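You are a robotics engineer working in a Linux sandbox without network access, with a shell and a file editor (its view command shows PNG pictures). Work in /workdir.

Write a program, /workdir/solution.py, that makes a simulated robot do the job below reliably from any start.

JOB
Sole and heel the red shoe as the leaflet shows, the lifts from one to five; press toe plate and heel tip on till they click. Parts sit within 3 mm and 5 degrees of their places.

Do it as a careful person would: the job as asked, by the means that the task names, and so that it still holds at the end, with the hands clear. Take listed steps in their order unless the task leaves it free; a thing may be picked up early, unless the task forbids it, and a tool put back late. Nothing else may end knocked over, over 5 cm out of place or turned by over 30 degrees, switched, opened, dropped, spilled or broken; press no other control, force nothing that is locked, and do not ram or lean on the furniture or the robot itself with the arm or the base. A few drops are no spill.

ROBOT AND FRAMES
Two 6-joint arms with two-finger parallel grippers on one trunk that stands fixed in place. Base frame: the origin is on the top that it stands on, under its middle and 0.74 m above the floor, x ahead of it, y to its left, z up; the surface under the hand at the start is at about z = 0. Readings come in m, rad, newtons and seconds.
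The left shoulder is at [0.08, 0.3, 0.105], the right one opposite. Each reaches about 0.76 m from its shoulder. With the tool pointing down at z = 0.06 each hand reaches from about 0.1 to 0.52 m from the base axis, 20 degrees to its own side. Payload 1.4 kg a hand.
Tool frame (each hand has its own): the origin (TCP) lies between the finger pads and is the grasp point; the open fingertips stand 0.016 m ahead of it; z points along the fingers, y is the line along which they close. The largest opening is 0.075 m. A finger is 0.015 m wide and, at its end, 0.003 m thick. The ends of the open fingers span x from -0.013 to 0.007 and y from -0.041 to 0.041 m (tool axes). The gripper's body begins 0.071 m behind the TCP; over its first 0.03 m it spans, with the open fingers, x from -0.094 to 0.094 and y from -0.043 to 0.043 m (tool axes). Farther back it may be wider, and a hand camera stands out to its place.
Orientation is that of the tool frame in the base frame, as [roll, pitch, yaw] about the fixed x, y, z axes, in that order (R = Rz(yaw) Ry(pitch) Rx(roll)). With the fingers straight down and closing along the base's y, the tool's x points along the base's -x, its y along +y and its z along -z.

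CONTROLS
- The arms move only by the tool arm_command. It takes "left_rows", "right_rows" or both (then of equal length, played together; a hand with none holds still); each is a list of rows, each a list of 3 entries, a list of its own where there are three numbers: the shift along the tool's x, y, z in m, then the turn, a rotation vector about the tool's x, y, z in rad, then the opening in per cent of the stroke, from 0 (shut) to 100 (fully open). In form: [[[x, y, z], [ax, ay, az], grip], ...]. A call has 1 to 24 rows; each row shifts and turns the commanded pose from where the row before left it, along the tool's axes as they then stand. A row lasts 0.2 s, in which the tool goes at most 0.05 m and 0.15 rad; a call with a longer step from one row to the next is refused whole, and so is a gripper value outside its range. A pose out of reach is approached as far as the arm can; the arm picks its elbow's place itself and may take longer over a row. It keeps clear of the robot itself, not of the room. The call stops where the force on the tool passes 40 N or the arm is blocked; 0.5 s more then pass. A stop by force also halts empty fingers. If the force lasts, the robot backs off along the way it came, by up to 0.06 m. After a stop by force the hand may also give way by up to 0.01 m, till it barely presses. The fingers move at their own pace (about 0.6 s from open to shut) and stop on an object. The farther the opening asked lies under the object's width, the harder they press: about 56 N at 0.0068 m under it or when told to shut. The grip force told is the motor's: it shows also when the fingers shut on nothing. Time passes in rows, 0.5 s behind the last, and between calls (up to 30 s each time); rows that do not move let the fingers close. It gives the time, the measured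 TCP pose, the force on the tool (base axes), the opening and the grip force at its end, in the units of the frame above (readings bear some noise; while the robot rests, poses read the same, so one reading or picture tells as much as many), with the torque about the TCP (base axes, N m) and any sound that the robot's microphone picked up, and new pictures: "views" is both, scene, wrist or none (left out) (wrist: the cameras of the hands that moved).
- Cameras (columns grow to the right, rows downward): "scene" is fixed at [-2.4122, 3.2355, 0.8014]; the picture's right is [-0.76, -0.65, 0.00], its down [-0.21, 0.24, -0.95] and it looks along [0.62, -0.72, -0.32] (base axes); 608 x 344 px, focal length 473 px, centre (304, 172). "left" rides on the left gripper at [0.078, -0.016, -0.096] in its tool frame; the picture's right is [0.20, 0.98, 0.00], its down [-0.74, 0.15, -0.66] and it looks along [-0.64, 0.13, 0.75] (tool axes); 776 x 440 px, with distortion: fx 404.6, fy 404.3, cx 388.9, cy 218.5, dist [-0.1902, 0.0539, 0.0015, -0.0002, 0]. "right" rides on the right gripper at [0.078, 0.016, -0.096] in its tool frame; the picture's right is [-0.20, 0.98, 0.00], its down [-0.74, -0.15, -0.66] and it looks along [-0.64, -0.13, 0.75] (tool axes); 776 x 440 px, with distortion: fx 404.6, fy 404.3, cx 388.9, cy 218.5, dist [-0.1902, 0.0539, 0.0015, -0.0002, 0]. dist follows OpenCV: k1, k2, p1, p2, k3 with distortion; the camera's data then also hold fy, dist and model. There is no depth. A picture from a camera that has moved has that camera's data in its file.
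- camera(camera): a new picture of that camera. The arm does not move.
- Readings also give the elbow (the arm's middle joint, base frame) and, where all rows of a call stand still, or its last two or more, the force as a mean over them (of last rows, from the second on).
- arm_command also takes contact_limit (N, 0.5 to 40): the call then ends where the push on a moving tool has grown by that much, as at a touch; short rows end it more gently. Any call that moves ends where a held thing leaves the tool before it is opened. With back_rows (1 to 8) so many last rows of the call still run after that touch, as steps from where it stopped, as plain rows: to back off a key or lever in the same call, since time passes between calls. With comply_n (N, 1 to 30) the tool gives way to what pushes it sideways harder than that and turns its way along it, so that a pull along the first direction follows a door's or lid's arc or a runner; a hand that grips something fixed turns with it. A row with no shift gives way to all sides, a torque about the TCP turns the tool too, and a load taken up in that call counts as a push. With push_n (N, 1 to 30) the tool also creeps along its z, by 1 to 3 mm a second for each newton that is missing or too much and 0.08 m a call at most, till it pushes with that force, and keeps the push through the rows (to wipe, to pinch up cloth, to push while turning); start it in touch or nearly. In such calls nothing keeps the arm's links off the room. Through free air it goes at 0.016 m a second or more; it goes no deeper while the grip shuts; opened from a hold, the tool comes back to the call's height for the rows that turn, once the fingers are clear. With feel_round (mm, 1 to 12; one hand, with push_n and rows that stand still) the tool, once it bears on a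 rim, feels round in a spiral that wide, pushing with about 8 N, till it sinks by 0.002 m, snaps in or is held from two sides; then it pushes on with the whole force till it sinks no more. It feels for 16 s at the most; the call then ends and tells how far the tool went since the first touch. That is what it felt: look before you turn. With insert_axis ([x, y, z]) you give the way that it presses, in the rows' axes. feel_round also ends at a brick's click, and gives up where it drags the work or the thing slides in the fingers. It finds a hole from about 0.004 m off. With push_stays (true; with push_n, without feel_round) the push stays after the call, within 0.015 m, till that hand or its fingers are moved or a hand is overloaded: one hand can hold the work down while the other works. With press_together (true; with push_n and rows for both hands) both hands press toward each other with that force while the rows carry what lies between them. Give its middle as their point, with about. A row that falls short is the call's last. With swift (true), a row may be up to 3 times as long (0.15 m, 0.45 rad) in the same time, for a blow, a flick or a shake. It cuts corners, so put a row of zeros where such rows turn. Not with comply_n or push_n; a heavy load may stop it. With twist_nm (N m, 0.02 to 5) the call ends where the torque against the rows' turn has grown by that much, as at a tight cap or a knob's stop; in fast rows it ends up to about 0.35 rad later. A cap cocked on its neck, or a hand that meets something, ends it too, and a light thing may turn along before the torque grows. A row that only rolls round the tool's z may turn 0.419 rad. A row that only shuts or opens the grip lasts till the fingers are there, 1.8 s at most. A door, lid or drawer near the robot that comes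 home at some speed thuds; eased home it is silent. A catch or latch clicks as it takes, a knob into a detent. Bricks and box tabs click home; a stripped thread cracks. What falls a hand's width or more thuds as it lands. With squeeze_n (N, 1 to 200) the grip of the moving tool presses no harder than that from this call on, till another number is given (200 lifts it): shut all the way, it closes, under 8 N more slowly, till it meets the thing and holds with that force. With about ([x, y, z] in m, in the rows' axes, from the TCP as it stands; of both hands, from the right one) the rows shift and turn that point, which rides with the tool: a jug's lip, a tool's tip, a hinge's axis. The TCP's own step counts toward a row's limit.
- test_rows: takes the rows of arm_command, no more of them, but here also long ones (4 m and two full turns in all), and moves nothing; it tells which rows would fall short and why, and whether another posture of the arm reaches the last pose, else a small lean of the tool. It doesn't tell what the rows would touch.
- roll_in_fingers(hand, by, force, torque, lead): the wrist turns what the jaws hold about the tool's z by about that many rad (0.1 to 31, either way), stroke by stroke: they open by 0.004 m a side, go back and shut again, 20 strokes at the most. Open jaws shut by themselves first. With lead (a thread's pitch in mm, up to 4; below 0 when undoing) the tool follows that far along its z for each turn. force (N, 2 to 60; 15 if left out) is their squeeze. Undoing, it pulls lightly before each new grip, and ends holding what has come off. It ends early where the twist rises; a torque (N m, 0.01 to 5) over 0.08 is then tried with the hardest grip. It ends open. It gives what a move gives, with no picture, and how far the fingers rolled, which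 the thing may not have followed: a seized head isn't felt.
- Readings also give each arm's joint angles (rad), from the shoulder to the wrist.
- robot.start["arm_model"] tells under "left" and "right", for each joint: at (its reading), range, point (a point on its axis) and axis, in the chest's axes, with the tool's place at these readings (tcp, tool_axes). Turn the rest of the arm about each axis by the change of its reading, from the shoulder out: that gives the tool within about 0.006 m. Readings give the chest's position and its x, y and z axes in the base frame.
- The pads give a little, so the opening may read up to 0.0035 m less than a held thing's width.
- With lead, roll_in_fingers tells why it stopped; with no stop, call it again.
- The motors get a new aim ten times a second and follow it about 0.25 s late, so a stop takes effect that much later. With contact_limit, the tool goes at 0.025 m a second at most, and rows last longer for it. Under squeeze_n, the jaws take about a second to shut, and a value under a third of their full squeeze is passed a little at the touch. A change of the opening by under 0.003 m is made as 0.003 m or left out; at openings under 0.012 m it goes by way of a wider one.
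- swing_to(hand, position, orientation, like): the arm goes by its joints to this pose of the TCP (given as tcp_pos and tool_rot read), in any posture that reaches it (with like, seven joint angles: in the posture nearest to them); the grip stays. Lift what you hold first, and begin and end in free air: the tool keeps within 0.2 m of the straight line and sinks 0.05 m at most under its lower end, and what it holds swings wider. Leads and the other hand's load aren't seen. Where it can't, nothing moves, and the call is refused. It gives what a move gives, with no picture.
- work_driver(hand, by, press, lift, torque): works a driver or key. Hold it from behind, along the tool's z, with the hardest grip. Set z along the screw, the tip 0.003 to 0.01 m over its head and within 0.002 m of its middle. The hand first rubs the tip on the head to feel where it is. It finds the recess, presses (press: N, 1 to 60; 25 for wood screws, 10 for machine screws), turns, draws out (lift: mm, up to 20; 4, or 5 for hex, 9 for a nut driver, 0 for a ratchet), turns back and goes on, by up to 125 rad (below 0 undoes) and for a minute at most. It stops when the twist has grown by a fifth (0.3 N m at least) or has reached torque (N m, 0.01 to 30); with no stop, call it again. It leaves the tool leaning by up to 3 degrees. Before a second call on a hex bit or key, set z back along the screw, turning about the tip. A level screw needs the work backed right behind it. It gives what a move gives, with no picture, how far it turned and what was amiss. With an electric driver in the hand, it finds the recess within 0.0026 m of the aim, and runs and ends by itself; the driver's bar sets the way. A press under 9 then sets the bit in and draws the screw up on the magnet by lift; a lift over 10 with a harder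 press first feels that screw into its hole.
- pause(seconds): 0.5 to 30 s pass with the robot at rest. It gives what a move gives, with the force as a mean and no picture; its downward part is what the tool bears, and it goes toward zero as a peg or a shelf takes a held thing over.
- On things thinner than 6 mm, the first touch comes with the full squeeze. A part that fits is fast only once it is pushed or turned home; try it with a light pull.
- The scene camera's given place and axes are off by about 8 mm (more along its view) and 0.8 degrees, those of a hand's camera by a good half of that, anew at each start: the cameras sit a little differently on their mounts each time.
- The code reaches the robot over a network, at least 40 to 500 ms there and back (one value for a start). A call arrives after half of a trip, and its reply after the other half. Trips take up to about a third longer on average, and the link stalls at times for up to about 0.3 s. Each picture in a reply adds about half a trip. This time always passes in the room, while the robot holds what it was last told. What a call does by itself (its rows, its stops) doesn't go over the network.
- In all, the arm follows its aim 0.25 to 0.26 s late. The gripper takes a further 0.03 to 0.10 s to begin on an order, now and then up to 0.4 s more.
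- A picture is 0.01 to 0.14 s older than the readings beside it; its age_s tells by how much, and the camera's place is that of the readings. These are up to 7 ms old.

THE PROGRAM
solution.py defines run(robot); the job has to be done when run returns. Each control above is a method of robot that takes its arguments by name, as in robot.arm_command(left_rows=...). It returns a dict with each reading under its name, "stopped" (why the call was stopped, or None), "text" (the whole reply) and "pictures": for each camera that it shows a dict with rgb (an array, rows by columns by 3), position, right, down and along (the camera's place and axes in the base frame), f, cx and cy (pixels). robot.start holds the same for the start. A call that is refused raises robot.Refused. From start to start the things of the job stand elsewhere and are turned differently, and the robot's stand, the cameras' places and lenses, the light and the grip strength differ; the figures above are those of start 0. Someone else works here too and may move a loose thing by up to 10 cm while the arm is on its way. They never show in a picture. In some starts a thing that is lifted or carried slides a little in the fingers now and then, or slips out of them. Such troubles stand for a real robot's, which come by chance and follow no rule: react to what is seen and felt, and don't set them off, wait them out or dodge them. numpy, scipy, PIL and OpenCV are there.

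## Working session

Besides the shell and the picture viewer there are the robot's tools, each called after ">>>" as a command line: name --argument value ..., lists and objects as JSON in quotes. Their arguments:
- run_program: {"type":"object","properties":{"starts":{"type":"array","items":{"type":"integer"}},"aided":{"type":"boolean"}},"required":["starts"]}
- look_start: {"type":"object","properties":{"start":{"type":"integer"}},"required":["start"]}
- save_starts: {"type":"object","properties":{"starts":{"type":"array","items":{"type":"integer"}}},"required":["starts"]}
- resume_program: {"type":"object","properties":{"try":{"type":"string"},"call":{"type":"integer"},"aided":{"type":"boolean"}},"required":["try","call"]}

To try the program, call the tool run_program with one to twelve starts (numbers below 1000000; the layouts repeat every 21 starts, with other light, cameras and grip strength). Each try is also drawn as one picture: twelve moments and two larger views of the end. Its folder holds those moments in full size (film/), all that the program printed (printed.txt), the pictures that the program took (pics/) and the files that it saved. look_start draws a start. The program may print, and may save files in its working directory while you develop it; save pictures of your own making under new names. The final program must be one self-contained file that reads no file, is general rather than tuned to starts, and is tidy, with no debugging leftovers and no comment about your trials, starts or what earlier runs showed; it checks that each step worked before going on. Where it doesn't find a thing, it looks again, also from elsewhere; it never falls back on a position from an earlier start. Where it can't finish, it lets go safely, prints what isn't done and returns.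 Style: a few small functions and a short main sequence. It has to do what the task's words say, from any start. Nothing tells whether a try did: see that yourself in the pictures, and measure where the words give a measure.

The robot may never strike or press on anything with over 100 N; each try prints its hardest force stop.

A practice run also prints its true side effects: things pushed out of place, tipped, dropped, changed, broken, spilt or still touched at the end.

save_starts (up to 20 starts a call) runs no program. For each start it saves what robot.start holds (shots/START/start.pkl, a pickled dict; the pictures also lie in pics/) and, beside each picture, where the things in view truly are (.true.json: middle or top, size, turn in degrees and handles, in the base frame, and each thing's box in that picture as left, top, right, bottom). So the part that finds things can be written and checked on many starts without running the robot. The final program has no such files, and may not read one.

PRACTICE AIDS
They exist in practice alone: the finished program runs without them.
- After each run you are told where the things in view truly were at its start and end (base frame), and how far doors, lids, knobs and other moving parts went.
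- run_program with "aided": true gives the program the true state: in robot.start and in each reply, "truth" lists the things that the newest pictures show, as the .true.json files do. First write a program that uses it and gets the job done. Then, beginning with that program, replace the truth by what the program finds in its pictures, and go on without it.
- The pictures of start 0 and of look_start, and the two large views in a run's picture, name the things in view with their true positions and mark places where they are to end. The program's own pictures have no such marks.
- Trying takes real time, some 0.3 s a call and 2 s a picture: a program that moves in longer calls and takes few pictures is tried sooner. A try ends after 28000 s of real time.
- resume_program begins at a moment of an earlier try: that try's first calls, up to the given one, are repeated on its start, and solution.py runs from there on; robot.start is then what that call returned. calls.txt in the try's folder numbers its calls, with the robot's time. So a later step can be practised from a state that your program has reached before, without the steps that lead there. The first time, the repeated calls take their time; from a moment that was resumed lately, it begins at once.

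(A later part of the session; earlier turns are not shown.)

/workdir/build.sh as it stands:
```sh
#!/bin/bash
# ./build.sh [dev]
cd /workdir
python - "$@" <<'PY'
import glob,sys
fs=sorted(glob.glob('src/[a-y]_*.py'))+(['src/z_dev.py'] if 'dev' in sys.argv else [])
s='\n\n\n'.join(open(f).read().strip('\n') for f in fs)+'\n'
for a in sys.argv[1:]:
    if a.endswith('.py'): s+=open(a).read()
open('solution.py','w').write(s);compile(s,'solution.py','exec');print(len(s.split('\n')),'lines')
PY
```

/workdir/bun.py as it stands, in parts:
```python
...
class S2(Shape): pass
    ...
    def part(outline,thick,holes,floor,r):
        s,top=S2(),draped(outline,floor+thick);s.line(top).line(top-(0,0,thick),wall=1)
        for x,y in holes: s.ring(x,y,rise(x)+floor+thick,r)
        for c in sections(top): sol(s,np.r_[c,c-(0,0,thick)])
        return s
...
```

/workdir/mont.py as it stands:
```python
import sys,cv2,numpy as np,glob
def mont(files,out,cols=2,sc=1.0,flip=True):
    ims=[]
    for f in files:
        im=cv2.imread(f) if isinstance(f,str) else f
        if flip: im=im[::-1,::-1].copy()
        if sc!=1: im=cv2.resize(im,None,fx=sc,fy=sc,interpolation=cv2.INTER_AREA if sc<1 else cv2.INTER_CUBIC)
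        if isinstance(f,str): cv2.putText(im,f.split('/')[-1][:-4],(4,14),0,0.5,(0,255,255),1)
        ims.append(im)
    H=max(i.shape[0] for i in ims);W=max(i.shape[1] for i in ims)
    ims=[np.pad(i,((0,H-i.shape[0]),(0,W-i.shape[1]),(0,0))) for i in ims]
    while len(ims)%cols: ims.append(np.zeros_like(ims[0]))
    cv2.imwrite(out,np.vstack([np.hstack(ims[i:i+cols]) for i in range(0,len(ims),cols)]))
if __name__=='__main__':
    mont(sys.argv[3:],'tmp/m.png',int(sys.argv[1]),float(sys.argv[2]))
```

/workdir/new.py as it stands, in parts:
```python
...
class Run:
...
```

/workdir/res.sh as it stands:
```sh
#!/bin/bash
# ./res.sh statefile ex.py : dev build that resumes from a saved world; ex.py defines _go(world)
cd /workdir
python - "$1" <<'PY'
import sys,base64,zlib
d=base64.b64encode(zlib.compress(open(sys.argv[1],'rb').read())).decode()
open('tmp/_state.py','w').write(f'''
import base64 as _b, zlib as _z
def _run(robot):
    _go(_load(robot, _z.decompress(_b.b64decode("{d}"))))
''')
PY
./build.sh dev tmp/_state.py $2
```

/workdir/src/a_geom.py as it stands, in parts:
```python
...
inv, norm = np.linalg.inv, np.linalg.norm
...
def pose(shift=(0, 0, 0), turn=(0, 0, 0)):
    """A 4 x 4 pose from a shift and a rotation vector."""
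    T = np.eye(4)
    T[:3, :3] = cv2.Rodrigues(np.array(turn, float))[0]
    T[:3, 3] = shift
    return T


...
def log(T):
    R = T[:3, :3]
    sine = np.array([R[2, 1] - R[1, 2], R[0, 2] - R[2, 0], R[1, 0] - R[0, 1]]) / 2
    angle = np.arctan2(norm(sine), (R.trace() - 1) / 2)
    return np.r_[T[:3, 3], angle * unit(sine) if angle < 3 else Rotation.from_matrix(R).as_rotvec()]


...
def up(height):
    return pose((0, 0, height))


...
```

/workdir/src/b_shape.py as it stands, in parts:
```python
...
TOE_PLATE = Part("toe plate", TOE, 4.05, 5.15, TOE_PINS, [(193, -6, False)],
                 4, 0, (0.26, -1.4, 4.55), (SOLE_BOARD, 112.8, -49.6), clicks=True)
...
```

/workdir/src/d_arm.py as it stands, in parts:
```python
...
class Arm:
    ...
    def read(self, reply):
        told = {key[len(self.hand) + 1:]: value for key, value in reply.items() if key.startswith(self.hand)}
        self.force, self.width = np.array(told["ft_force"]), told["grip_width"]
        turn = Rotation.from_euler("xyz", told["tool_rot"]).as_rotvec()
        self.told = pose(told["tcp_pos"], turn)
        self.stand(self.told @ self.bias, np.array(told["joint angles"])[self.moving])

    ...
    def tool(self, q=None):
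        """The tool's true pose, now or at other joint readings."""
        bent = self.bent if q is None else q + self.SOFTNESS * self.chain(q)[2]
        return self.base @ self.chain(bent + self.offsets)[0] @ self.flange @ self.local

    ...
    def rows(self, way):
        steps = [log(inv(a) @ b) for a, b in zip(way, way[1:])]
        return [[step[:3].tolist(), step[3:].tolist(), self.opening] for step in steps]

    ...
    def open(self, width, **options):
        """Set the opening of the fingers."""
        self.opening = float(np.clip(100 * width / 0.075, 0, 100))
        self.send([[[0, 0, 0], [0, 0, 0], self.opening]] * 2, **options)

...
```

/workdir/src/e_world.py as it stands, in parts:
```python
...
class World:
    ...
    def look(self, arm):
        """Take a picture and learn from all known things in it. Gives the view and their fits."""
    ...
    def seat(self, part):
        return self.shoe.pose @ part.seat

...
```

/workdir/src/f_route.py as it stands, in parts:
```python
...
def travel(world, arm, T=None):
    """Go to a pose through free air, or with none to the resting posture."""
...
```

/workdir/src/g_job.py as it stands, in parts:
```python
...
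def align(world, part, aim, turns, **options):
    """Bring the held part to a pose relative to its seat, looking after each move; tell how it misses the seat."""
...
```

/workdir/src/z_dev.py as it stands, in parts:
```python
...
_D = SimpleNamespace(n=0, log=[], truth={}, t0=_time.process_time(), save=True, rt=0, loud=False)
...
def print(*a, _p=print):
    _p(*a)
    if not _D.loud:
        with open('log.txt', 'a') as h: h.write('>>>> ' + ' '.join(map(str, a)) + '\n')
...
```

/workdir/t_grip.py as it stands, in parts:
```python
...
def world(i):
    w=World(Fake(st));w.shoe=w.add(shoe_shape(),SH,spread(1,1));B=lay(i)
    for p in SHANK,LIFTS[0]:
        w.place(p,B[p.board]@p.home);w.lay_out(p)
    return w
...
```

View /workdir/runs/020_start7/film.png

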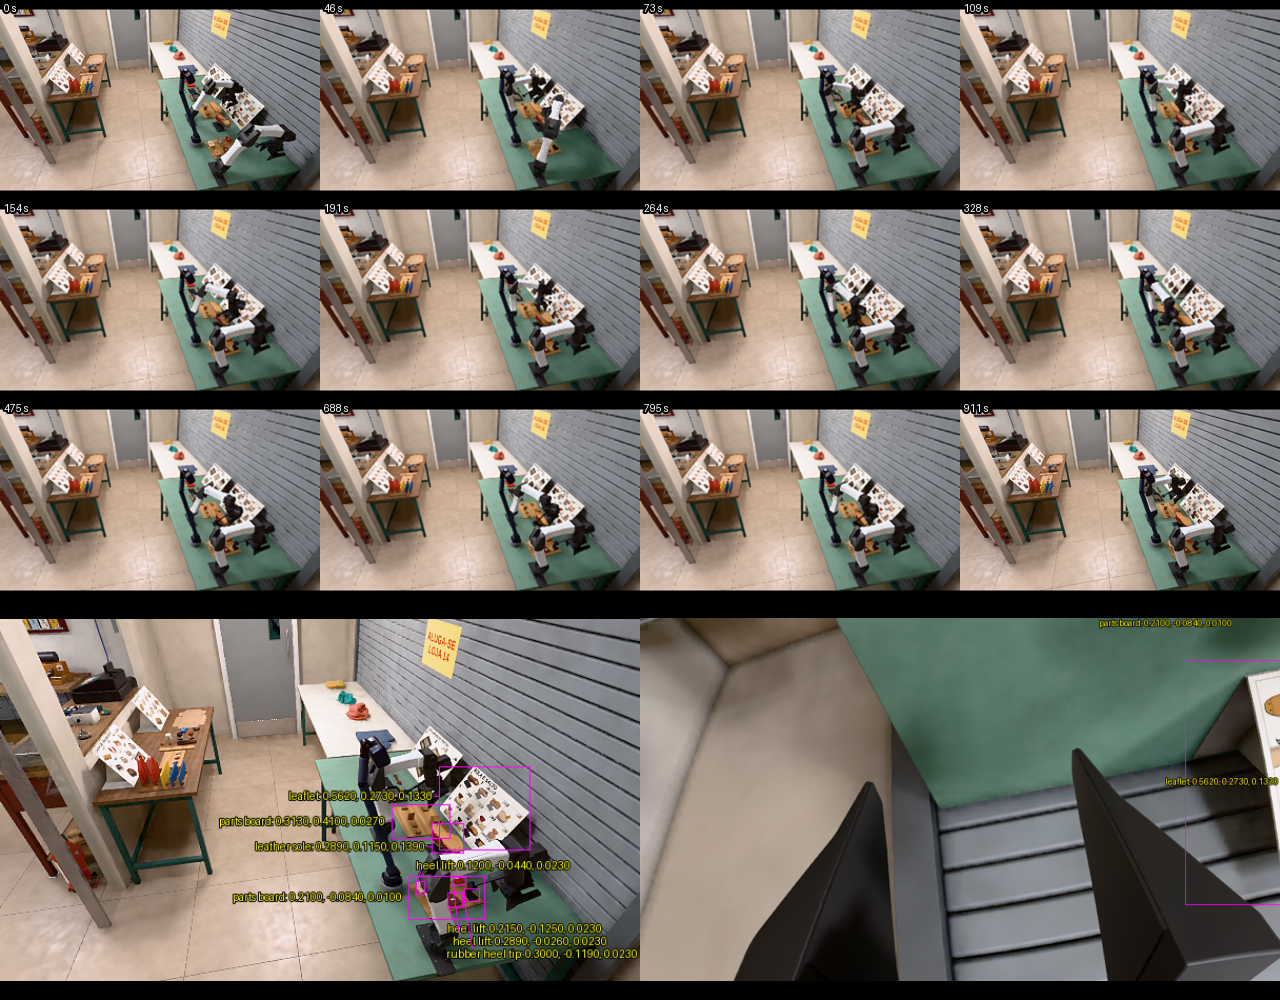

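```bash
cd /workdir; ls runs | tr '\n' ' '; echo; grep -H -i -E "slip|slid|not show|missed" runs/*/printed.txt | cut -c1-160 | head -40; echo; grep -H -E "True \[" runs/0{15,16,17,18,19,20}*/log.txt | awk -F'[][]' '{split($4,a," "); m=0; for(i in a){v=a[i]<0?-a[i]:a[i]; if(v>m)m=v}; if(m>2.5) print $0}' | cut -c1-150 | head -40
```

```text
002_start1 003_start0 004_start0 005_start12 005_start3 005_start8 006_start12 007_start3 007_start8 008_start0 009_start0 010_start0 010_start3 011_start0 012_start2 013_start2 014_start2 015_start2 016_start2 016_start3 017_start14 018_start14 019_start13 019_start14 019_start2 020_start1 020_start13 020_start2 020_start6 020_start7 020_start8 
runs/012_start2/printed.txt:a part slipped from the fingers
runs/012_start2/printed.txt:a part slipped from the fingers
runs/012_start2/printed.txt:a part slipped from the fingers
runs/012_start2/printed.txt:a part slipped from the fingers
runs/012_start2/printed.txt:a part slipped from the fingers
runs/012_start2/printed.txt:a part slipped from the fingers
runs/016_start2/printed.txt:a part slipped from the fingers
runs/016_start2/printed.txt:a part slipped from the fingers
runs/016_start2/printed.txt:a part slipped from the fingers
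runs/016_start2/printed.txt:a part slipped from the fingers
runs/016_start2/printed.txt:a part slipped from the fingers
runs/016_start2/printed.txt:a part slipped from the fingers
runs/018_start14/printed.txt:The fingers missed the toe plate.
runs/019_start14/printed.txt:The fingers missed the toe plate.
runs/019_start14/printed.txt:The fingers missed the toe plate.
runs/019_start2/printed.txt:The cork filler slipped from the fingers.
runs/019_start2/printed.txt:The fingers missed the cork filler.
runs/019_start2/printed.txt:The fingers missed the cork filler.
runs/019_start2/printed.txt:The fingers missed the cork filler.
runs/019_start2/printed.txt:The fingers missed the cork filler.
runs/019_start2/printed.txt:The fingers missed the cork filler.
runs/020_start2/printed.txt:The cork filler slipped from the fingers.
runs/020_start7/printed.txt:The toe plate slipped from the fingers.

runs/019_start13/log.txt:[122 176s]     check 0.71/1.3 True [-3.3 -0.3  2.3  0.6  4.4 -0.4]
runs/019_start14/log.txt:[616 744s]     check 0.61/1.1 True [  0.6   1.5  14.7 -31.4   8.   -0.5]
runs/019_start2/log.txt:[54 85s]     check 0.88/0.6 True [-0.6  0.   0.6  0.3  3.7  0.4]
runs/020_start1/log.txt:[149 195s]     check 0.88/0.5 True [ 1.1 -0.1  0.2  0.6  3.  -0.1]
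runs/020_start1/log.txt:[324 461s]     check 0.83/0.9 True [ 0.   0.1  0.3 -4.3  0.5 -0.4]
runs/020_start1/log.txt:[343 483s]     check 0.88/0.9 True [ -0.1  -0.2   0.5 -21.2   1.8   0.1]
runs/020_start6/log.txt:[736 1063s]     check 0.65/1.1 True [-0.8 -1.  -0.9  8.6 -0.7 -1.3]
runs/020_start6/log.txt:[738 1065s]     check 0.64/1.2 True [ 0.7 -3.1  3.6 -2.1  0.9  0.9]
runs/020_start6/log.txt:[842 1277s]     check 0.70/1.2 True [ 1.9 -1.1  0.3  5.4  3.2  1.4]
runs/020_start7/log.txt:[153 204s]     check 0.88/0.5 True [-0.5 -0.   0.3  0.3  4.  -0.2]
runs/020_start7/log.txt:[279 359s]     check 0.79/0.9 True [-0.1  0.8  0.3 -0.6 -3.6  0.3]
runs/020_start7/log.txt:[285 364s]     check 0.83/0.9 True [ 0.2 -0.   1.2 -2.  -4.2 -0.3]
runs/020_start7/log.txt:[495 822s]     check 0.90/0.9 True [-0.2  0.4  0.5 -5.9  2.   1.1]
runs/020_start8/log.txt:[300 408s]     check 0.78/0.9 True [-0.1 -0.   0.6 -3.6  1.6  0.4]grep: runs/015*/log.txt: No such file or directory
```

```bash
cd /workdir; grep -n -A70 "fit_part cork" runs/020_start2/log.txt | cut -c1-170 | head -100
```

```text
71:[103 145s] fit_part cork filler
72-[103 145s] advance cork filler
73-[103 145s] confirm cork filler
74-[105 150s]   look l corkf:0.68/1.3 sole:0.89/1.1 toepl:0.80/1.2 loc [ 0.5 -0.3  0.1] F [ 0.8 -0.3  2. ] 
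75-[105 150s]    confirm -> True
76-[105 150s] choose_grip cork filler
77-[106 150s]   grip left tilt 15 [ 0.1 -0.   0.   0.   0.  90. ] (np.float64(0.062161747177262236), True) at [ 266.4  372.2   21.4   -0.1   -0.1 -102. ]
78-[106 150s] pick left cork filler  
79-[109 157s]   look l shoe:0.63/0.4 corkf:0.69/1.3 sole:0.86/1.0 toepl:0.73/1.1 loc [-0.2 -0.1  0.5] F [ 1.1 -0.3  0.8] 
80-[111 159s]   look l corkf:0.86/1.3 sole:0.85/0.8 toepl:0.84/1.2 loc [-0.2 -0.3  0.6] F [3.4 0.1 0.6] 
81-[114 162s]   look l corkf:0.84/1.3 sole:0.87/0.6 toepl:0.88/1.3 loc [-0.1 -0.2  0.4] F [ 0.  -0.2  1.3] 
82-[116 163s]   look l corkf:0.86/1.3 sole:0.86/0.5 toepl:0.90/1.3 loc [-0.3 -0.2  0.2] F [ 0.4 -0.4  1.9] 
83-[118 165s]   look l corkf:0.85/1.3 sole:0.86/0.5 toepl:0.90/1.3 loc [-0.2 -0.1  0.4] F [ 2.   0.1 -0.2] 
84-[120 166s]   look l corkf:0.86/1.3 sole:0.85/0.5 toepl:0.91/1.3 loc [-0.1 -0.3  0.4] F [ 1.4 -0.4 -0.4] 
85-[122 168s]   look l corkf:0.87/1.3 sole:0.83/0.5 toepl:0.90/1.3 loc [0.  0.1 0.4] F [2.1 0.8 1.1] 
86-[125 172s]   look l shoe:0.74/0.3 sole:0.87/0.7 toepl:0.88/1.3 loc [0.1 0.7 0.4] F [-1.1  0.8 -0.9] 
87-[125 172s] insert cork filler
88-[126 174s]    !! stopped in row 4 (left hand): the held thing left the tool; the commanded p []
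89->>>> The cork filler slipped from the fingers.
90-[126 174s] recover
91-[128 177s] advance cork filler
92-[128 177s] seek cork filler
93-[130 180s]   look l shoe:0.76/0.6 sole:0.86/1.4 loc [-0.6 -0.5 -1.4] F [ 0.5 -0.8  0.9] 
94-[132 186s]   look l sole:0.89/1.0 toepl:0.79/1.2 loc [0.1 0.5 0.1] F [-0.4 -0.4  2.2] 
95-[132 186s] confirm cork filler
96-[134 188s]   look l sole:0.90/0.4 toepl:0.82/1.2 corkf:0.78/1.4 loc [ 0.1 -0.2  0.3] F [1.9 1.  1.1] 
97-[134 188s]    confirm -> True
98-[134 188s] choose_grip cork filler
99-[152 188s]   grip left tilt 5 [ 0.1 -0.   0.   0.   0.  90. ] (np.float64(0.062161747177262236), False) at [193.8 388.6  12.9  -3.6  -7.2 -66.5]
100-[152 188s] pick left cork filler  
101-[155 196s]   look l toepl:0.84/1.1 loc [-0.1 -0.1 -0. ] F [-1.  -1.5  0.1] 
102->>>> The cork filler is not where it was.
103-[155 196s] recover
104-[157 199s] advance cork filler
105-[157 199s] seek cork filler
106-[159 200s]   look l sole:0.95/0.7 toepl:0.82/1.1 loc [0.  0.2 0.1] F [-0.3  1.  -0.7] 
107-[161 204s]   look l sole:0.91/0.6 toepl:0.80/1.3 loc [0.1 0.1 0.1] F [0.2 0.2 3. ] 
108-[163 211s]   look l sole:0.93/0.6 loc [ 0.1 -0.   0.2] F [1.5 1.1 2.3] 
109-[165 215s]   look l sole:0.93/0.8 toepl:0.84/0.8 loc [0.1 0.2 0.1] F [-2.9  1.3 -2.2] 
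110-[167 221s]   look l sole:0.95/0.8 toepl:0.83/0.5 loc [ 0.1  0.  -0. ] F [0.2 1.9 1.3] 
111-[169 228s]   look l sole:0.94/0.6 toepl:0.78/1.1 loc [0.1 0.  0.1] F [1.8 0.1 1.8] 
112-[171 235s]   look l sole:0.91/0.8 loc [-0.1  0.1  0. ] F [-0.4  0.6  1. ] 
113-[173 242s]   look l shoe:0.81/0.4 sole:0.90/0.8 toepl:0.78/1.2 loc [ 0.3 -0.4  0.1] F [0.5 0.8 0.7] 
114-[175 246s]   look l sole:0.84/1.2 loc [ 0.   0.1 -0.1] F [-1.6 -0.7 -0.1] 
115-[177 250s]   look l sole:0.84/0.9 loc [-0.1  0.2 -0. ] F [-4.4 -1.7 -2.3] 
116-[179 257s]   look l  loc [0. 0. 0.] F [ 0.  -1.2  0.5] 
117-[181 263s]   look l sole:0.90/0.4 loc [-0.  -0.1 -0. ] F [-4.4 -3.8 -1.2] 
118-[184 272s]   look l sole:0.92/0.4 toepl:0.86/1.3 loc [ 0.1 -0.2  0.1] F [ 0.  -2.   1.6] 
119-[186 278s]   look l shoe:0.81/0.5 lift2:0.93/1.0 sole:0.92/0.6 toepl:0.89/1.0 loc [-0.1 -0.5  0.5] F [-0.2 -1.2  1.2] 
120-[188 285s]   look l sole:0.95/0.7 loc [ 0.1  0.2 -0. ] F [-7.5 -0.6 -2.3] 
121-[191 294s]   look r lift1:0.72/0.6 lift2:0.87/1.3 lift3:0.81/1.3 lift4:0.95/0.9 lift5:0.88/1.3 loc [ 0.1 -0.   0. ] F [-2.1 -2.7 -1.6] 
122-[193 300s]   look r lift2:0.93/0.3 loc [ 0.  -0.  -0.1] F [-0.8 -0.4  1.1] 
123-[195 305s]   look r lift1:0.74/1.3 lift4:0.90/1.3 lift5:0.88/0.4 loc [ 0.2 -0.2 -0. ] F [-0.5  0.3  1.9] 
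124-[197 309s]   look r lift1:0.86/1.3 lift4:0.91/1.5 loc [ 0.1 -0.1  0. ] F [ 1.2 -0.8 -0.9] 
125-[199 315s]   look r lift1:0.82/0.8 lift2:0.75/1.4 lift3:0.77/1.2 lift4:0.94/1.3 lift5:0.86/1.3 loc [-0.  -0.1 -0.1] F [-5.5 -2.3 -2.4] 
126-[201 318s]   look r lift1:0.75/1.3 lift2:0.99/0.4 lift3:0.86/1.5 lift4:0.93/1.3 lift5:0.81/1.4 heelt:0.77/1.4 loc [-0.  -0.1  0.1] F [3.7 1.9 2.2] 
127-[203 323s]   look r lift1:0.83/1.3 lift2:0.91/1.4 lift4:0.83/1.4 lift5:0.81/1.4 loc [0.  0.1 0.1] F [1.8 0.6 1.4] 
128-[205 329s]   look r lift1:0.89/1.2 lift2:0.98/0.4 lift5:0.82/1.3 heelt:0.79/1.4 loc [ 0.1  0.1 -0.1] F [-5.5 -1.3 -2.5] 
129-[207 335s]   look r lift1:0.72/0.5 lift2:0.90/1.4 lift4:0.89/0.7 lift5:0.85/0.4 heelt:0.74/0.9 loc [-0.2  0.1  0.1] F [0.6 0.1 1.8] 
130-[209 339s]   look r lift2:0.94/1.2 lift4:0.95/0.7 lift5:0.85/0.9 loc [-0.  0.  0.] F [1.8 0.7 1.9] 
131-[211 344s]   look r  loc [0. 0. 0.] F [-2.   1.8 -0.4] 
132-[213 350s]   look r  loc [0. 0. 0.] F [ 0.1  1.6 -0.5] 
133-[216 359s]   look l sole:0.91/0.8 toepl:0.80/1.3 loc [-0.1  0.2 -0. ] F [0.1 0.  0.9] 
134-[216 359s] confirm cork filler
135-[218 361s]   look l sole:0.90/0.5 toepl:0.83/1.2 corkf:0.66/1.4 loc [ 0.2 -0.5  0.1] F [-0.6 -0.3  1.6] 
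136-[218 361s]    confirm -> True
137-[218 361s] choose_grip cork filler
138-[236 361s]   grip left tilt 5 [ 0.1 -0.   0.   0.   0.  90. ] (np.float64(0.062161747177262236), False) at [192.9 385.6  15.8  -4.2  -4.  -65.8]
139-[236 361s] pick left cork filler  
140-[239 369s]   look l toepl:0.81/1.1 loc [-0.1 -0.  -0. ] F [-1.6 -2.1 -0.4] 
141->>>> The cork filler is not where it was.
```

```bash
cd /workdir; python mont.py 2 0.8 runs/020_start2/o132.jpg runs/020_start2/o134.jpg runs/020_start2/o155.jpg runs/020_start2/o218.jpg; python - <<'E'
from new import *
R=Run('020_start2')
for n in 132,134,155:
    for x in R.log[n][2].get('truth',[]):
        if 'cork' in x['name'] or 'board' in x['name']: print(n,x)
E
grep -c . runs/016_start2/printed.txt; grep -B3 -A1 slipped runs/016_start2/printed.txt | cut -c1-160 | head -50
```

```text
132 {'name': 'cork filler', 'centre': [0.201, 0.396, 0.008], 'size': [0.05, 0.054, 0.004], 'yaw': -74.0, 'tilt': 170, 'foot_top_z': [0.0, 0.016]}
132 {'name': 'parts board', 'centre': [0.335, 0.418, 0.027], 'size': [0.26, 0.23, 0.054], 'yaw': -102.0, 'tilt': 0, 'foot_top_z': [0.0, 0.054]}
132 {'name': 'parts board', 'centre': [0.445, -0.151, 0.01], 'size': [0.176, 0.25, 0.02], 'yaw': -98.0, 'tilt': 0, 'foot_top_z': [0.0, 0.02]}
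134 {'name': 'cork filler', 'centre': [0.201, 0.396, 0.008], 'size': [0.05, 0.054, 0.004], 'yaw': -74.0, 'tilt': 170, 'foot_top_z': [0.0, 0.016]}
134 {'name': 'parts board', 'centre': [0.335, 0.418, 0.027], 'size': [0.26, 0.23, 0.054], 'yaw': -102.0, 'tilt': 0, 'foot_top_z': [0.0, 0.054]}
134 {'name': 'parts board', 'centre': [0.445, -0.151, 0.01], 'size': [0.176, 0.25, 0.02], 'yaw': -98.0, 'tilt': 0, 'foot_top_z': [0.0, 0.02]}
155 {'name': 'cork filler', 'centre': [0.201, 0.396, 0.008], 'size': [0.05, 0.054, 0.004], 'yaw': -74.0, 'tilt': 170, 'foot_top_z': [0.0, 0.016]}
155 {'name': 'parts board', 'centre': [0.335, 0.418, 0.027], 'size': [0.26, 0.23, 0.054], 'yaw': -102.0, 'tilt': 0, 'foot_top_z': [0.0, 0.054]}
155 {'name': 'parts board', 'centre': [0.445, -0.151, 0.01], 'size': [0.176, 0.25, 0.02], 'yaw': -98.0, 'tilt': 0, 'foot_top_z': [0.0, 0.02]}
8
a part slipped from the fingers
a part slipped from the fingers
a part slipped from the fingers
a part slipped from the fingers
a part slipped from the fingers
a part slipped from the fingers
Stopped: the toe plate could not be set. Not done: toe plate, lift 1, lift 2, lift 3, lift 4, lift 5, heel tip.
```

View /workdir/tmp/m.png

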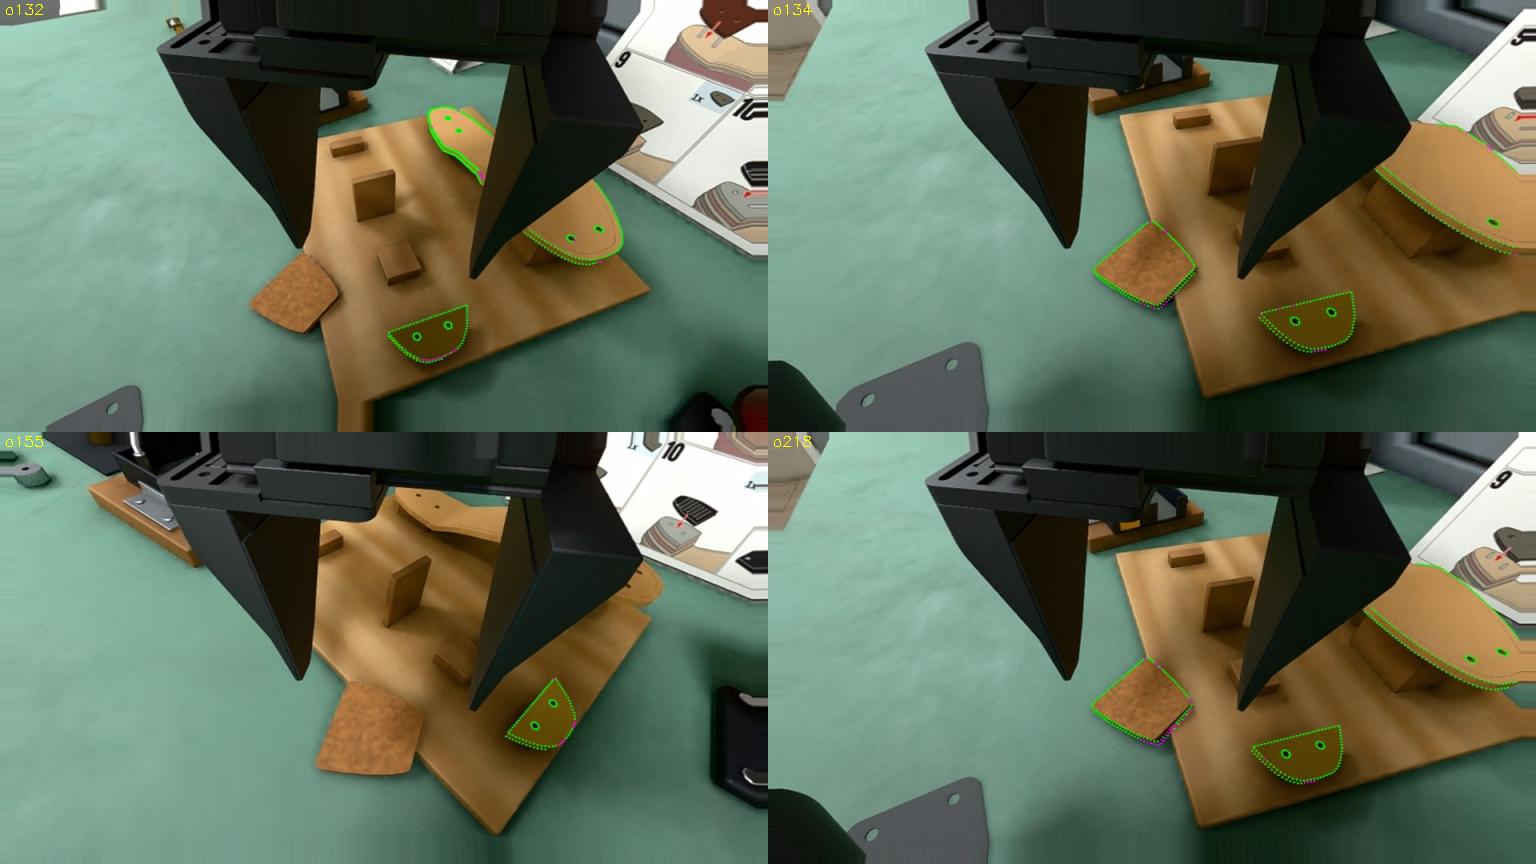

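```bash
cd /workdir; grep -n -A400 "fit_part toe" runs/020_start1/log.txt | grep -v "look" | cut -c1-190 | head -90
```

```text
133:[173 216s] fit_part toe plate
134-[173 216s] advance toe plate
135-[173 216s] confirm toe plate
137-[175 221s]    confirm -> True
138-[175 221s] choose_grip toe plate
139-[176 221s]   grip left tilt 26 [ 0. -0.  0.  0.  0. 90.] (np.float64(0.03577740740740741), False) at [321.8 271.6  20.   -0.1   0.2 -75.8]
140-[176 221s] pick left toe plate  
145-[189 236s]   held 0.93/1.0 moved [-0.3  0.1  0.2 -0.  -0.1  0. ] w 0.0222
147-[189 236s] set_down left
149-[193 245s]    !! stopped in row 4 (left hand): the force on the tool changed by as much as w []
150-[193 245s] let_go left
152-[197 249s]    advance -> False
153-[197 249s] advance toe plate
154-[197 249s] confirm toe plate
156-[199 255s]    confirm -> True
157-[199 255s] choose_grip toe plate
158-[200 255s]   grip left tilt 21 [ 0. -0.  0.  0.  0. 90.] (np.float64(0.03577740740740741), True) at [212.7 112.6   0.6  -0.2   0.1 -74.8]
159-[200 255s] pick left toe plate  
164-[213 270s]   held 0.83/1.0 moved [ 0.   0.2  0.1 -0.1 -0.   0.3] w 0.0222
166-[213 270s] insert toe plate
169-[217 276s] thread toe plate
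173-[224 299s]    !! None ['the left tool went since the first touch: [-0.0003, 0.0, -0.0003]']
174-[226 300s]   held 0.79/1.0 moved [-0.1  0.1 -0.  -0.5  0.  -0. ] w 0.0225
179-[234 306s]     check 0.82/1.0 True [-0.   0.3  0.  -1.3  0.3  0.7]
180-[234 306s]   held 0.82/1.0 moved [ 0.   0.1 -0.  -0.7  0.3  0.4] w 0.0225
186-[243 331s]    !! None ['the left tool went since the first touch: [-0.0004, -0.0001, -0.0005]']
187-[245 332s]     check 0.87/1.0 True [-0.1  0.2 -0.1 -1.5  0.3  0.1]
188-[245 332s]   held 0.87/1.0 moved [-0.1  0.2 -0.1 -1.5  0.3  0.1] w 0.0225
197-[260 360s]    !! None ['the left tool went since the first touch: [0.0002, 0.0003, 0.0]']
207-[279 377s]    !! stopped in row 3 (left hand): it sank and bears again, or is held from two  ['the left tool went since the first touch: [0.0012, 0.0004, -0.0025]']
208-[281 378s]     check 0.88/1.0 True [-0.1 -0.1 -0.  -1.8  0.7  0.3]
209-[281 378s]   held 0.88/1.0 moved [-0.  -0.1 -0.  -1.8  0.8  0.3] w 0.0225
215-[290 402s]    !! None ['the left tool went since the first touch: [0.0001, 0.0002, -0.0001]']
222-[303 429s]    !! None ['the left tool went since the first touch: [0.0002, -0.002, -0.0029]']
223-[305 430s]     check 0.84/0.9 True [-0.1  0.   0.3 -1.6  0.5  0.1]
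224-[305 430s]   held 0.84/0.9 moved [-0.   0.   0.2 -1.4  0.5  0.1] w 0.0225
234-[322 460s]    !! None ['the left tool went since the first touch: [-0.0004, -0.0001, -0.0005]']
235-[324 461s]     check 0.83/0.9 True [ 0.   0.1  0.3 -4.3  0.5 -0.4]
236-[324 461s]   held 0.83/0.9 moved [ 0.   0.1  0.3 -4.2  0.5 -0.4] w 0.0222
246-[341 480s]    !! stopped in row 3 (left hand): it sank and bears again, or is held from two  ['the left tool went since the first touch: [0.0518, -0.0528, -0.0386]']
247-[343 483s]     check 0.88/0.9 True [ -0.1  -0.2   0.5 -21.2   1.8   0.1]
248-[343 483s]   held 0.87/0.9 moved [ -0.1  -0.2   0.4 -21.4   1.9   0. ] w 0.0222
250-[343 483s]    thread -> False
251-[343 483s] set_down left
253-[347 492s]    !! stopped in row 3 (left hand): the force on the tool changed by as much as w []
254-[347 492s] let_go left
256-[351 496s]    advance -> False
257-[351 496s] advance toe plate
258-[351 496s] confirm toe plate
260-[353 502s]    confirm -> True
261-[353 502s] choose_grip toe plate
262-[354 502s]   grip left tilt 21 [ 0. -0.  0.  0.  0. 90.] (np.float64(0.03577740740740741), True) at [211.6 112.4   0.5   0.1  -0.1 -74.3]
263-[354 502s] pick left toe plate  
266->>>> The toe plate is not where it was.
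267-[359 511s] recover
268-[361 513s] advance toe plate
269-[361 513s] seek toe plate
271-[363 518s] confirm toe plate
273-[365 521s]    confirm -> True
274-[365 521s] choose_grip toe plate
275->>>> Stopped: the toe plate lies out of reach. Not done: toe plate, lift 1, lift 2, lift 3, lift 4, lift 5, heel tip.
276-[365 521s] recover
277->>>> cpu 71
```

```bash
cd /workdir; for r in runs/019_start14 runs/020_start{1,6,7,8}; do echo == $r; grep -B1 -E "first touch|snap|click" $r/log.txt | grep -v '^--' | sed -E 's/look l.*F/F/; s/the left tool went since the first touch//' | cut -c1-150 | head -24; done
```

```text
== runs/019_start14
[246 289s]   F [ 4.1 -4.8  5.4]  seat [ 0.1 -0.6  1.6  0.  -0.2  0. ] T[ 0.2 -0.4  1.2] yaw 0 tilt 1
[247 294s]    !! stopped in row 3 (left hand): it sank and bears again, or is held from two  [': [-0.0003, 0.0001, -0.0014]', 'heard: snap']
[656 793s]   F [1.7 0.8 0.5]  seat [ 0.1  0.1  0.9  0.1 -0.   0.1] T[ 0.6 -0.4  2.7] yaw 0 tilt 0
[657 804s]    !! stopped in row 3 (left hand): it sank and bears again, or is held from two  [': [-0.0004, 0.0002, -0.0013]', 'heard: snap']
== runs/020_start1
[223 281s]   F [ 4.7 -5.   5. ]  seat [ 0.3 -0.5  1.8  0.3 -0.   0.1] T[ 0.2 -0.4  1.2] yaw 0 tilt 1
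[224 299s]    !! None [': [-0.0003, 0.0, -0.0003]']
[242 313s]   F [ 2.  -2.5  2.6]  seat [-0.1 -0.3  1.8  0.1 -0.1  0. ] T[ 0.2 -0.4  2.2] yaw 0 tilt 1
[243 331s]    !! None [': [-0.0004, -0.0001, -0.0005]']
[259 342s]   F [ 2.6 -3.9  4.9]  seat [-0.1  0.5  1.3 -0.  -0.2 -0. ] T[ 0.2 -0.4  1.2] yaw 0 tilt 0
[260 360s]    !! None [': [0.0002, 0.0003, 0.0]']
[278 373s]   F [ 2.4 -2.4  9.1]  seat [ 0.4 -1.1  3.5  0.1 -0.4 -0.2] T[ 0.2 -1.4  4.2] yaw 0 tilt 1
[279 377s]    !! stopped in row 3 (left hand): it sank and bears again, or is held from two  [': [0.0012, 0.0004, -0.0025]']
[289 384s]   F [ 3.4 -4.6  4.2]  seat [ 0.4  0.6  1.3  0.3 -0.1  0. ] T[0.2 0.6 1.2] yaw 0 tilt 0
[290 402s]    !! None [': [0.0001, 0.0002, -0.0001]']
[302 411s]   F [ 1.1 -1.8  5.6]  seat [-1.7 -0.2  3.5  0.3 -0.2 -0. ] T[-1.8 -0.4  4.2] yaw 0 tilt 0
[303 429s]    !! None [': [0.0002, -0.002, -0.0029]']
[321 442s]   F [ 1.8 -2.2  9.5]  seat [ 0.7  2.4  3.4  0.4 -0.4  0. ] T[0.2 1.6 4.2] yaw 0 tilt 1
[322 460s]    !! None [': [-0.0004, -0.0001, -0.0005]']
[340 474s]   F [-8.3  2.8 14.7]  seat [-6.5 -9.2  3.3 -1.1  0.8 -0.3] T[ -6.8 -10.4   4.2] yaw 0 tilt 1
[341 480s]    !! stopped in row 3 (left hand): it sank and bears again, or is held from two  [': [0.0518, -0.0528, -0.0386]']
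== runs/020_start6
[187 225s]   F [ 3.  -2.   4.9]  seat [-0.   0.3  1.7  0.1 -0.   0.1] T[0.2 0.6 1.2] yaw 0 tilt 0
[188 243s]    !! None [': [-0.0002, -0.0001, -0.0002]']
[198 250s]   F [ 3.1 -3.2  4.4]  seat [-0.2  0.1  1.6 -0.1  0.2 -0.2] T[ 0.2 -0.4  1.2] yaw 0 tilt 0
[199 268s]    !! None [': [-0.0001, -0.0001, -0.0003]']
[217 280s]   F [ 0.9 -3.2  6.2]  seat [-0.1  0.4  0.9 -0.2  0.1 -0. ] T[0.2 0.6 1.2] yaw 0 tilt 0
[218 298s]    !! None [': [-0.0001, -0.0001, -0.0001]']
[230 306s]   F [-0.6  0.6  5. ]  seat [-0.1 -1.2  3.4  0.1  0.1  0. ] T[ 0.2 -1.4  4.2] yaw 0 tilt 0
[231 324s]    !! None [': [0.0016, 0.0007, -0.0027]']
[249 336s]   F [ 1.6 -2.9  4.8]  seat [ 0.2  0.3  1.3  0.2 -0.1 -0.1] T[0.2 0.6 1.2] yaw 0 tilt 0
[250 354s]    !! None [': [-0.0001, -0.0001, -0.0002]']
[260 360s]   F [ 1.9 -3.1  2.3]  seat [-0.6 -0.2  1.3 -0.2 -0.3  0.1] T[ 0.2 -0.4  1.2] yaw 0 tilt 0
[261 378s]    !! None [': [-0.0001, 0.0, -0.0001]']
[273 387s]   F [ 0.9 -3.7  5. ]  seat [-0.1  0.6  1.  -0.4 -0.  -0.1] T[0.2 0.6 1.2] yaw 0 tilt 0
[274 404s]    !! None [': [-0.0001, -0.0002, -0.0001]']
[282 410s]   F [ 2.2 -4.7  6.8]  seat [-0.2 -0.7  1.2  0.2 -0.2 -0.2] T[ 0.2 -0.4  1.2] yaw 0 tilt 0
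[283 427s]    !! None [': [-0.0004, -0.0001, 0.0]']
[319 473s]   F [ 2.9 -4.9  6. ]  seat [-0.1  0.4  1.1 -0.   0.   0.2] T[0.2 0.6 1.2] yaw 0 tilt 1
[320 490s]    !! None [': [0.0, -0.0002, -0.0001]']
[338 503s]   F [ 3.7 -5.1  4.8]  seat [-0.4 -0.   1.   0.  -0.   0.1] T[ 0.2 -0.4  1.2] yaw 0 tilt 1
[339 521s]    !! None [': [-0.0002, -0.0003, -0.0003]']
[351 530s]   F [ 1.4 -4.2  5.4]  seat [-0.5  0.6  0.6 -0.1 -0.2 -0.1] T[ 0.2 -0.4  1.2] yaw 0 tilt 1
[352 548s]    !! None [': [-0.0001, -0.0001, -0.0001]']
[364 557s]   F [ 3.6 -4.7  4.9]  seat [-0.2 -0.1  0.7  0.2 -0.1  0.2] T[ 0.2 -0.4  1.2] yaw 1 tilt 1
[365 574s]    !! stopped in row 3 (left hand): it sank and bears again, or is held from two  [': [-0.0003, 0.0, -0.0011]', 'heard: snap']
== runs/020_start7
[285 364s]   F [-2.6 -0.9 22.9]  seat [-0.   1.7  4.8 -0.6 -4.1 -0.4] T[  2.2 -49.4   9.2] yaw -1 tilt 179
[286 381s]    !! None [': [-0.0006, 0.0001, 0.0001]']
[294 387s]   F [-1.3 -1.1 24.1]  seat [-0.2 -0.5  5.4 -0.8 -0.5  0.4] T[  2.2 -49.4   9.2] yaw 0 tilt 178
[295 405s]    !! None [': [-0.0001, 0.0001, 0.0001]']
[301 409s]   F [-2.3 -2.  21.4]  seat [-1.4 -0.5  5.8 -0.5 -0.6  0.5] T[  2.2 -50.4   9.2] yaw 1 tilt 178
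[302 427s]    !! None [': [0.0006, 0.0001, 0.0003]']
[308 431s]   F [-2.9 -3.2 22.9]  seat [-2.1  0.5  5.6 -0.5  0.4  0.5] T[  2.2 -50.4   9.2] yaw 0 tilt 178
[309 449s]    !! None [': [0.0003, 0.0004, 0.0]']
[315 453s]   F [-2.2 -4.3 22.2]  seat [-2.4  0.7  5.6 -0.5  0.4  0.3] T[  2.2 -49.4   9.2] yaw 0 tilt 178
[316 471s]    !! None [': [0.0004, 0.0004, 0.0003]']
[324 476s]   F [-3.4 -4.8 25.3]  seat [-2.7  0.8  5.6  0.6 -0.2  0.1] T[  1.2 -49.4  10.2] yaw 0 tilt 177
[325 494s]    !! None [': [0.0003, 0.0003, 0.0004]']
[331 498s]   F [-3.7 -2.5 22.3]  seat [-2.4  0.8  6.  -0.6  1.3  0.5] T[  1.2 -49.4  10.2] yaw 0 tilt 177
[332 516s]    !! None [': [-0.0005, 0.0, 0.0001]']
[340 522s]   F [-0.9 -3.7 23.5]  seat [-2.5 -1.2  5.8  0.9  0.2 -0.7] T[  1.2 -50.4  10.2] yaw -1 tilt 177
[341 540s]    !! None [': [-0.0007, 0.0, 0.0003]']
[410 636s]   F [-1.   0.8  6.5]  seat [-0.6  0.6  0.7  0.1  0.2 -0.2] T[  0.2 -50.4   1.2] yaw 0 tilt 0
[411 653s]    !! None [': [-0.0003, 0.0002, -0.0003]']
[425 664s]   F [-0.1 -3.4  6.1]  seat [0.  0.5 1.4 0.1 0.1 0. ] T[  0.2 -49.4   1.2] yaw 0 tilt 0
[426 682s]    !! None [': [0.0, 0.0004, -0.0001]']
[444 696s]   F [ 0.6 -3.   4.9]  seat [ 0.2  0.4  1.4 -0.2  0.  -0. ] T[  0.2 -49.4   1.2] yaw 0 tilt 0
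[445 714s]    !! None [': [-0.0003, 0.0001, -0.0002]']
[455 722s]   F [ 0.8 -3.   5.5]  seat [ 0.5 -0.4  1.5  0.1 -0.2 -0.1] T[  0.2 -50.4   1.2] yaw 0 tilt 0
[456 740s]    !! None [': [-0.0002, 0.0001, -0.0002]']
== runs/020_start8
[207 228s]   F [ 3.1 -4.1  6.3]  seat [-0.1  0.1  1.6 -0.2  0.1  0.2] T[ 0.2 -0.4  1.2] yaw 0 tilt 0
[208 246s]    !! None [': [-0.0003, -0.0001, -0.0003]']
[218 253s]   F [ 2.2 -3.   5.5]  seat [ 0.1  0.4  1.5  0.2 -0.1 -0.3] T[ 0.2 -0.4  1.2] yaw 0 tilt 0
[219 270s]    !! None [': [-0.0002, -0.0003, -0.0003]']
[229 277s]   F [ 3.2 -3.7  5.3]  seat [ 0.1  0.2  1.5  0.2 -0.1 -0.3] T[ 0.2 -0.4  1.2] yaw 0 tilt 0
[230 295s]    !! None [': [-0.0002, -0.0003, -0.0003]']
[244 304s]   F [ 2.4 -3.3  9.2]  seat [-0.7 -1.3  3.6  0.4 -0.3  0. ] T[-0.8 -1.4  4.2] yaw 0 tilt 0
[245 321s]    !! None [': [0.0023, -0.0002, -0.0024]']
[263 333s]   F [ 3.2 -4.3  6.4]  seat [ 0.3  0.8  1.3  0.3  0.  -0.1] T[0.2 0.6 1.2] yaw 0 tilt 0
[264 350s]    !! None [': [0.0001, -0.0002, -0.0001]']
[282 363s]   F [-3.7  2.6  4.1]  seat [-1.4 -1.   3.5  0.2 -0.2 -0.1] T[-0.8 -1.4  4.2] yaw 0 tilt 0
[283 380s]    !! None [': [0.002, -0.0012, -0.0024]']
[297 390s]   F [ 2.6 -3.4  7.3]  seat [-0.3  1.9  3.5  0.3 -0.1  0.1] T[0.2 1.6 4.2] yaw 0 tilt 0
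[298 407s]    !! None [': [0.0004, -0.0008, -0.0007]']
[316 420s]   F [ 2.7 -2.7  7.5]  seat [-0.5 -2.2  3.5  0.3 -0.2 -0.2] T[-0.8 -2.4  4.2] yaw 0 tilt 1
[317 437s]    !! None [': [0.0022, -0.0011, -0.0023]']
[351 480s]   F [ 0.9 -2.   1. ]  seat [ 0.1  0.3  1.3 -0.3  0.1  0.1] T[0.2 0.6 1.2] yaw 0 tilt 1
[352 498s]    !! None [': [-0.0001, -0.0002, -0.0002]']
[364 506s]   F [ 4.1 -5.8  4.7]  seat [ 0.3 -0.   1.5  0.2 -0.3 -0.1] T[ 0.2 -0.4  1.2] yaw 0 tilt 1
[365 518s]    !! stopped in row 3 (left hand): it sank and bears again, or is held from two  [': [-0.0002, 0.0005, -0.0014]', 'heard: snap']
[745 1002s]   F [ 2.7 -1.   3.7]  seat [-0.1  0.3  0.6  0.3 -0.  -0.1] T[ 0.6 -0.4  1.7] yaw 0 tilt 0
[746 1014s]    !! stopped in row 3 (left hand): it sank and bears again, or is held from two  [': [-0.0001, 0.0002, -0.0012]', 'heard: snap']
```

```bash
cd /workdir; ls runs/020_start1/*.pkl; cat > ex1.py <<'E'

def _go(world):
    _D.loud=True
    arm=world.left;part=TOE_PLATE
    travel(world, arm, up(part.entry + 0.018) @ world.seat(part) @ inv(arm.grasp))
    world.look(arm)
    align(world, part, up(part.entry + 0.006), 1, gain=1)
    for _ in range(4):
        align(world, part, pose((0, 0, part.entry + 0.002)), 7)
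        _, height, _ = align(world, part, pose((0, 0, part.entry - 0.004)), 1, gain=0.3, pace=0.002)
        if height<0.0025: break
    for f in (10,18,28):
        try:
            r=arm.robot.arm_command(left_rows=arm.rows([arm.aim]*6),push_n=f,insert_axis=(-arm.tool()[2,:3]).tolist(),views='none')
        except arm.robot.Refused as e:
            print('refused',e);break
        print(f,[l for l in r['text'].split('\n') if not l.startswith(('right','truth','chest'))])
        arm.read(r);world.look(arm)
    arm.open(0);world.look(arm)
E
./res.sh runs/020_start1/state_213_insert.pkl ex1.py
```

```text
runs/020_start1/log.pkl
runs/020_start1/state_109_insert.pkl
runs/020_start1/state_131_fit_part.pkl
runs/020_start1/state_134_pick.pkl
runs/020_start1/state_147_insert.pkl
runs/020_start1/state_173_fit_part.pkl
runs/020_start1/state_176_pick.pkl
runs/020_start1/state_200_pick.pkl
runs/020_start1/state_213_insert.pkl
runs/020_start1/state_354_pick.pkl
runs/020_start1/state_36_fit_part.pkl
runs/020_start1/state_42_pick.pkl
runs/020_start1/state_55_insert.pkl
runs/020_start1/state_93_fit_part.pkl
runs/020_start1/state_96_pick.pkl
1519 lines
```

>>> resume_program --try "020_start1" --call 213 --aided true

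```text
start 1: the program ran to its end; ended at 289 s after 18 calls; force stops 0; side effects: shoe sole is still touched; shoe toe plate is still touched; picture: runs/021_start1/film.png
truly, at the start (base frame, m): leather sole middle [0.401, 0.406, 0.04], turned -76.0 degrees; heel lift middle [0.386, -0.195, 0.023], turned -113.0 degrees; heel lift middle [0.499, -0.145, 0.023], turned -113.0 degrees; heel lift middle [0.421, -0.112, 0.023], turned -113.0 degrees; toe plate middle [0.323, 0.269, 0.022], turned -76.0 degrees; rubber heel tip middle [0.463, -0.231, 0.023], turned -113.0 degrees; parts board middle [0.344, 0.392, 0.027], turned -76.0 degrees; parts board middle [0.402, -0.157, 0.01], turned -113.0 degrees; leaflet middle [0.61, 0.215, 0.133], turned -93.0 degrees
truly, at the end (base frame, m): leather sole middle [0.339, 0.115, 0.139], turned -90.0 degrees; heel lift middle [0.386, -0.195, 0.023], turned -113.0 degrees; heel lift middle [0.343, -0.077, 0.023], turned -113.0 degrees; heel lift middle [0.499, -0.145, 0.023], turned -113.0 degrees; heel lift middle [0.421, -0.112, 0.023], turned -113.0 degrees; toe plate middle [0.336, 0.014, 0.16], turned -90.0 degrees; rubber heel tip middle [0.463, -0.231, 0.023], turned -113.0 degrees; parts board middle [0.402, -0.157, 0.01], turned -113.0 degrees; leaflet middle [0.61, 0.215, 0.133], turned -93.0 degrees; parts board middle [0.344, 0.392, 0.027], turned -76.0 degrees
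s]   look l shoe:0.78/1.0 lift1:0.92/0.4 lift3:0.90/1.3 lift5:0.90/1.3 heelt:0.76/1.4 loc [ 0.  -0.5 -0.1] F [ 2.3 -3.3  4.6]  seat [ 0.4 -0.   1.7  0.2  0.1 -0. ] T[ 0.2 -0.4  1.2] yaw 0 tilt 1
10 ['time: 283.1', 'left_tcp_pos: [0.3312, 0.0085, 0.1796]', 'left_tool_rot: [-3.084, 0.396, -3.084]', 'left_ft_force: [1.3, -2.0, 12.3]', 'left_mean force: [1.58, -2.46, 10.94]', 'left_wrist_torque: [0.14, 0.14, 0.0]', 'left_grip_width: 0.0222', 'left_finger_force: 51.8', 'left_joint angles: [0.853, 0.354, 0.0, 1.185, 1.306, 1.843, 0.859]', 'left_elbow: [0.1329, 0.2162, 0.3529]', "left joints allow a turn about the tool's z of: [2.967, -1.047]"]
[12 283s]   look l shoe:0.77/0.9 lift1:0.90/0.3 lift3:0.91/1.3 lift5:0.90/1.3 heelt:0.77/1.4 loc [-0.5 -0.5 -0.8] F [ 1.3 -2.  12.3]  seat [ 0.6  0.3  1.4  0.8 -0.3  0. ] T[0.2 0.6 1.2] yaw 0 tilt 1
[13 285s]    !! None ['heard: snap']
18 ['time: 285.3', 'left_tcp_pos: [0.3312, 0.0091, 0.1774]', 'left_tool_rot: [-3.076, 0.406, -3.081]', 'left_ft_force: [-2.0, 0.3, 18.4]', 'left_mean force: [-0.75, -0.79, 16.59]', 'left_wrist_torque: [0.35, 0.12, 0.01]', 'left_grip_width: 0.0225', 'left_finger_force: 52.1', 'left_joint angles: [0.853, 0.335, 0.0, 1.223, 1.276, 1.847, 0.857]', 'left_elbow: [0.13, 0.2201, 0.3538]', "left joints allow a turn about the tool's z of: [2.967, -1.047]", 'heard: snap']
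[14 285s]     check 0.83/1.0 True [-0.1  0.5 -0.  -1.6  0.3  0.6]
[14 285s]   held 0.83/1.0 moved [-0.2  0.3 -0.1 -1.5  0.3  0.2] w 0.0225
[14 285s]   look l shoe:0.74/0.9 lift1:0.94/0.3 lift3:0.91/1.3 lift5:0.90/1.3 heelt:0.79/1.4 loc [-0.4 -0.9 -2.2] F [-2.   0.3 18.4]  seat [ 0.2  0.3  0.2  0.  -0.4  0.1] T[ 0.2 -0.4  0.2] yaw 0 tilt 0
28 ['time: 287.5', 'left_tcp_pos: [0.3307, 0.0098, 0.1724]', 'left_tool_rot: [-3.074, 0.412, -3.08]', 'left_ft_force: [-5.0, 0.5, 25.1]', 'left_mean force: [-3.56, 0.94, 23.79]', 'left_wrist_torque: [0.6, 0.11, 0.08]', 'left_grip_width: 0.0225', 'left_finger_force: 52.1', 'left_joint angles: [0.855, 0.319, 0.0, 1.265, 1.243, 1.85, 0.857]', 'left_elbow: [0.127, 0.2219, 0.3561]', "left joints allow a turn about the tool's z of: [2.967, -1.047]"]
[16 288s]   held 0.75/1.0 moved [-0.1  0.1  0.  -0.6  0.1 -0.2] w 0.0225
[16 288s]   look l shoe:0.76/0.9 loc [-1.5 -2.1 -2.2] F [-5.   0.5 25.1]  seat [ 0.2  1.  -4.6 -0.3  0.3 -0.1] T[ 0.2 -0.4  0.2] yaw 0 tilt 0
[18 289s]   look l shoe:0.76/0.9 loc [-1.6 -1.8 -2. ] F [-4.5  0.6 24.5]  seat [-0.   1.1 -4.7 -0.2  0.2 -0.1] T[ 0.2 -0.4  0.2] yaw 0 tilt 0
cpu 4
```

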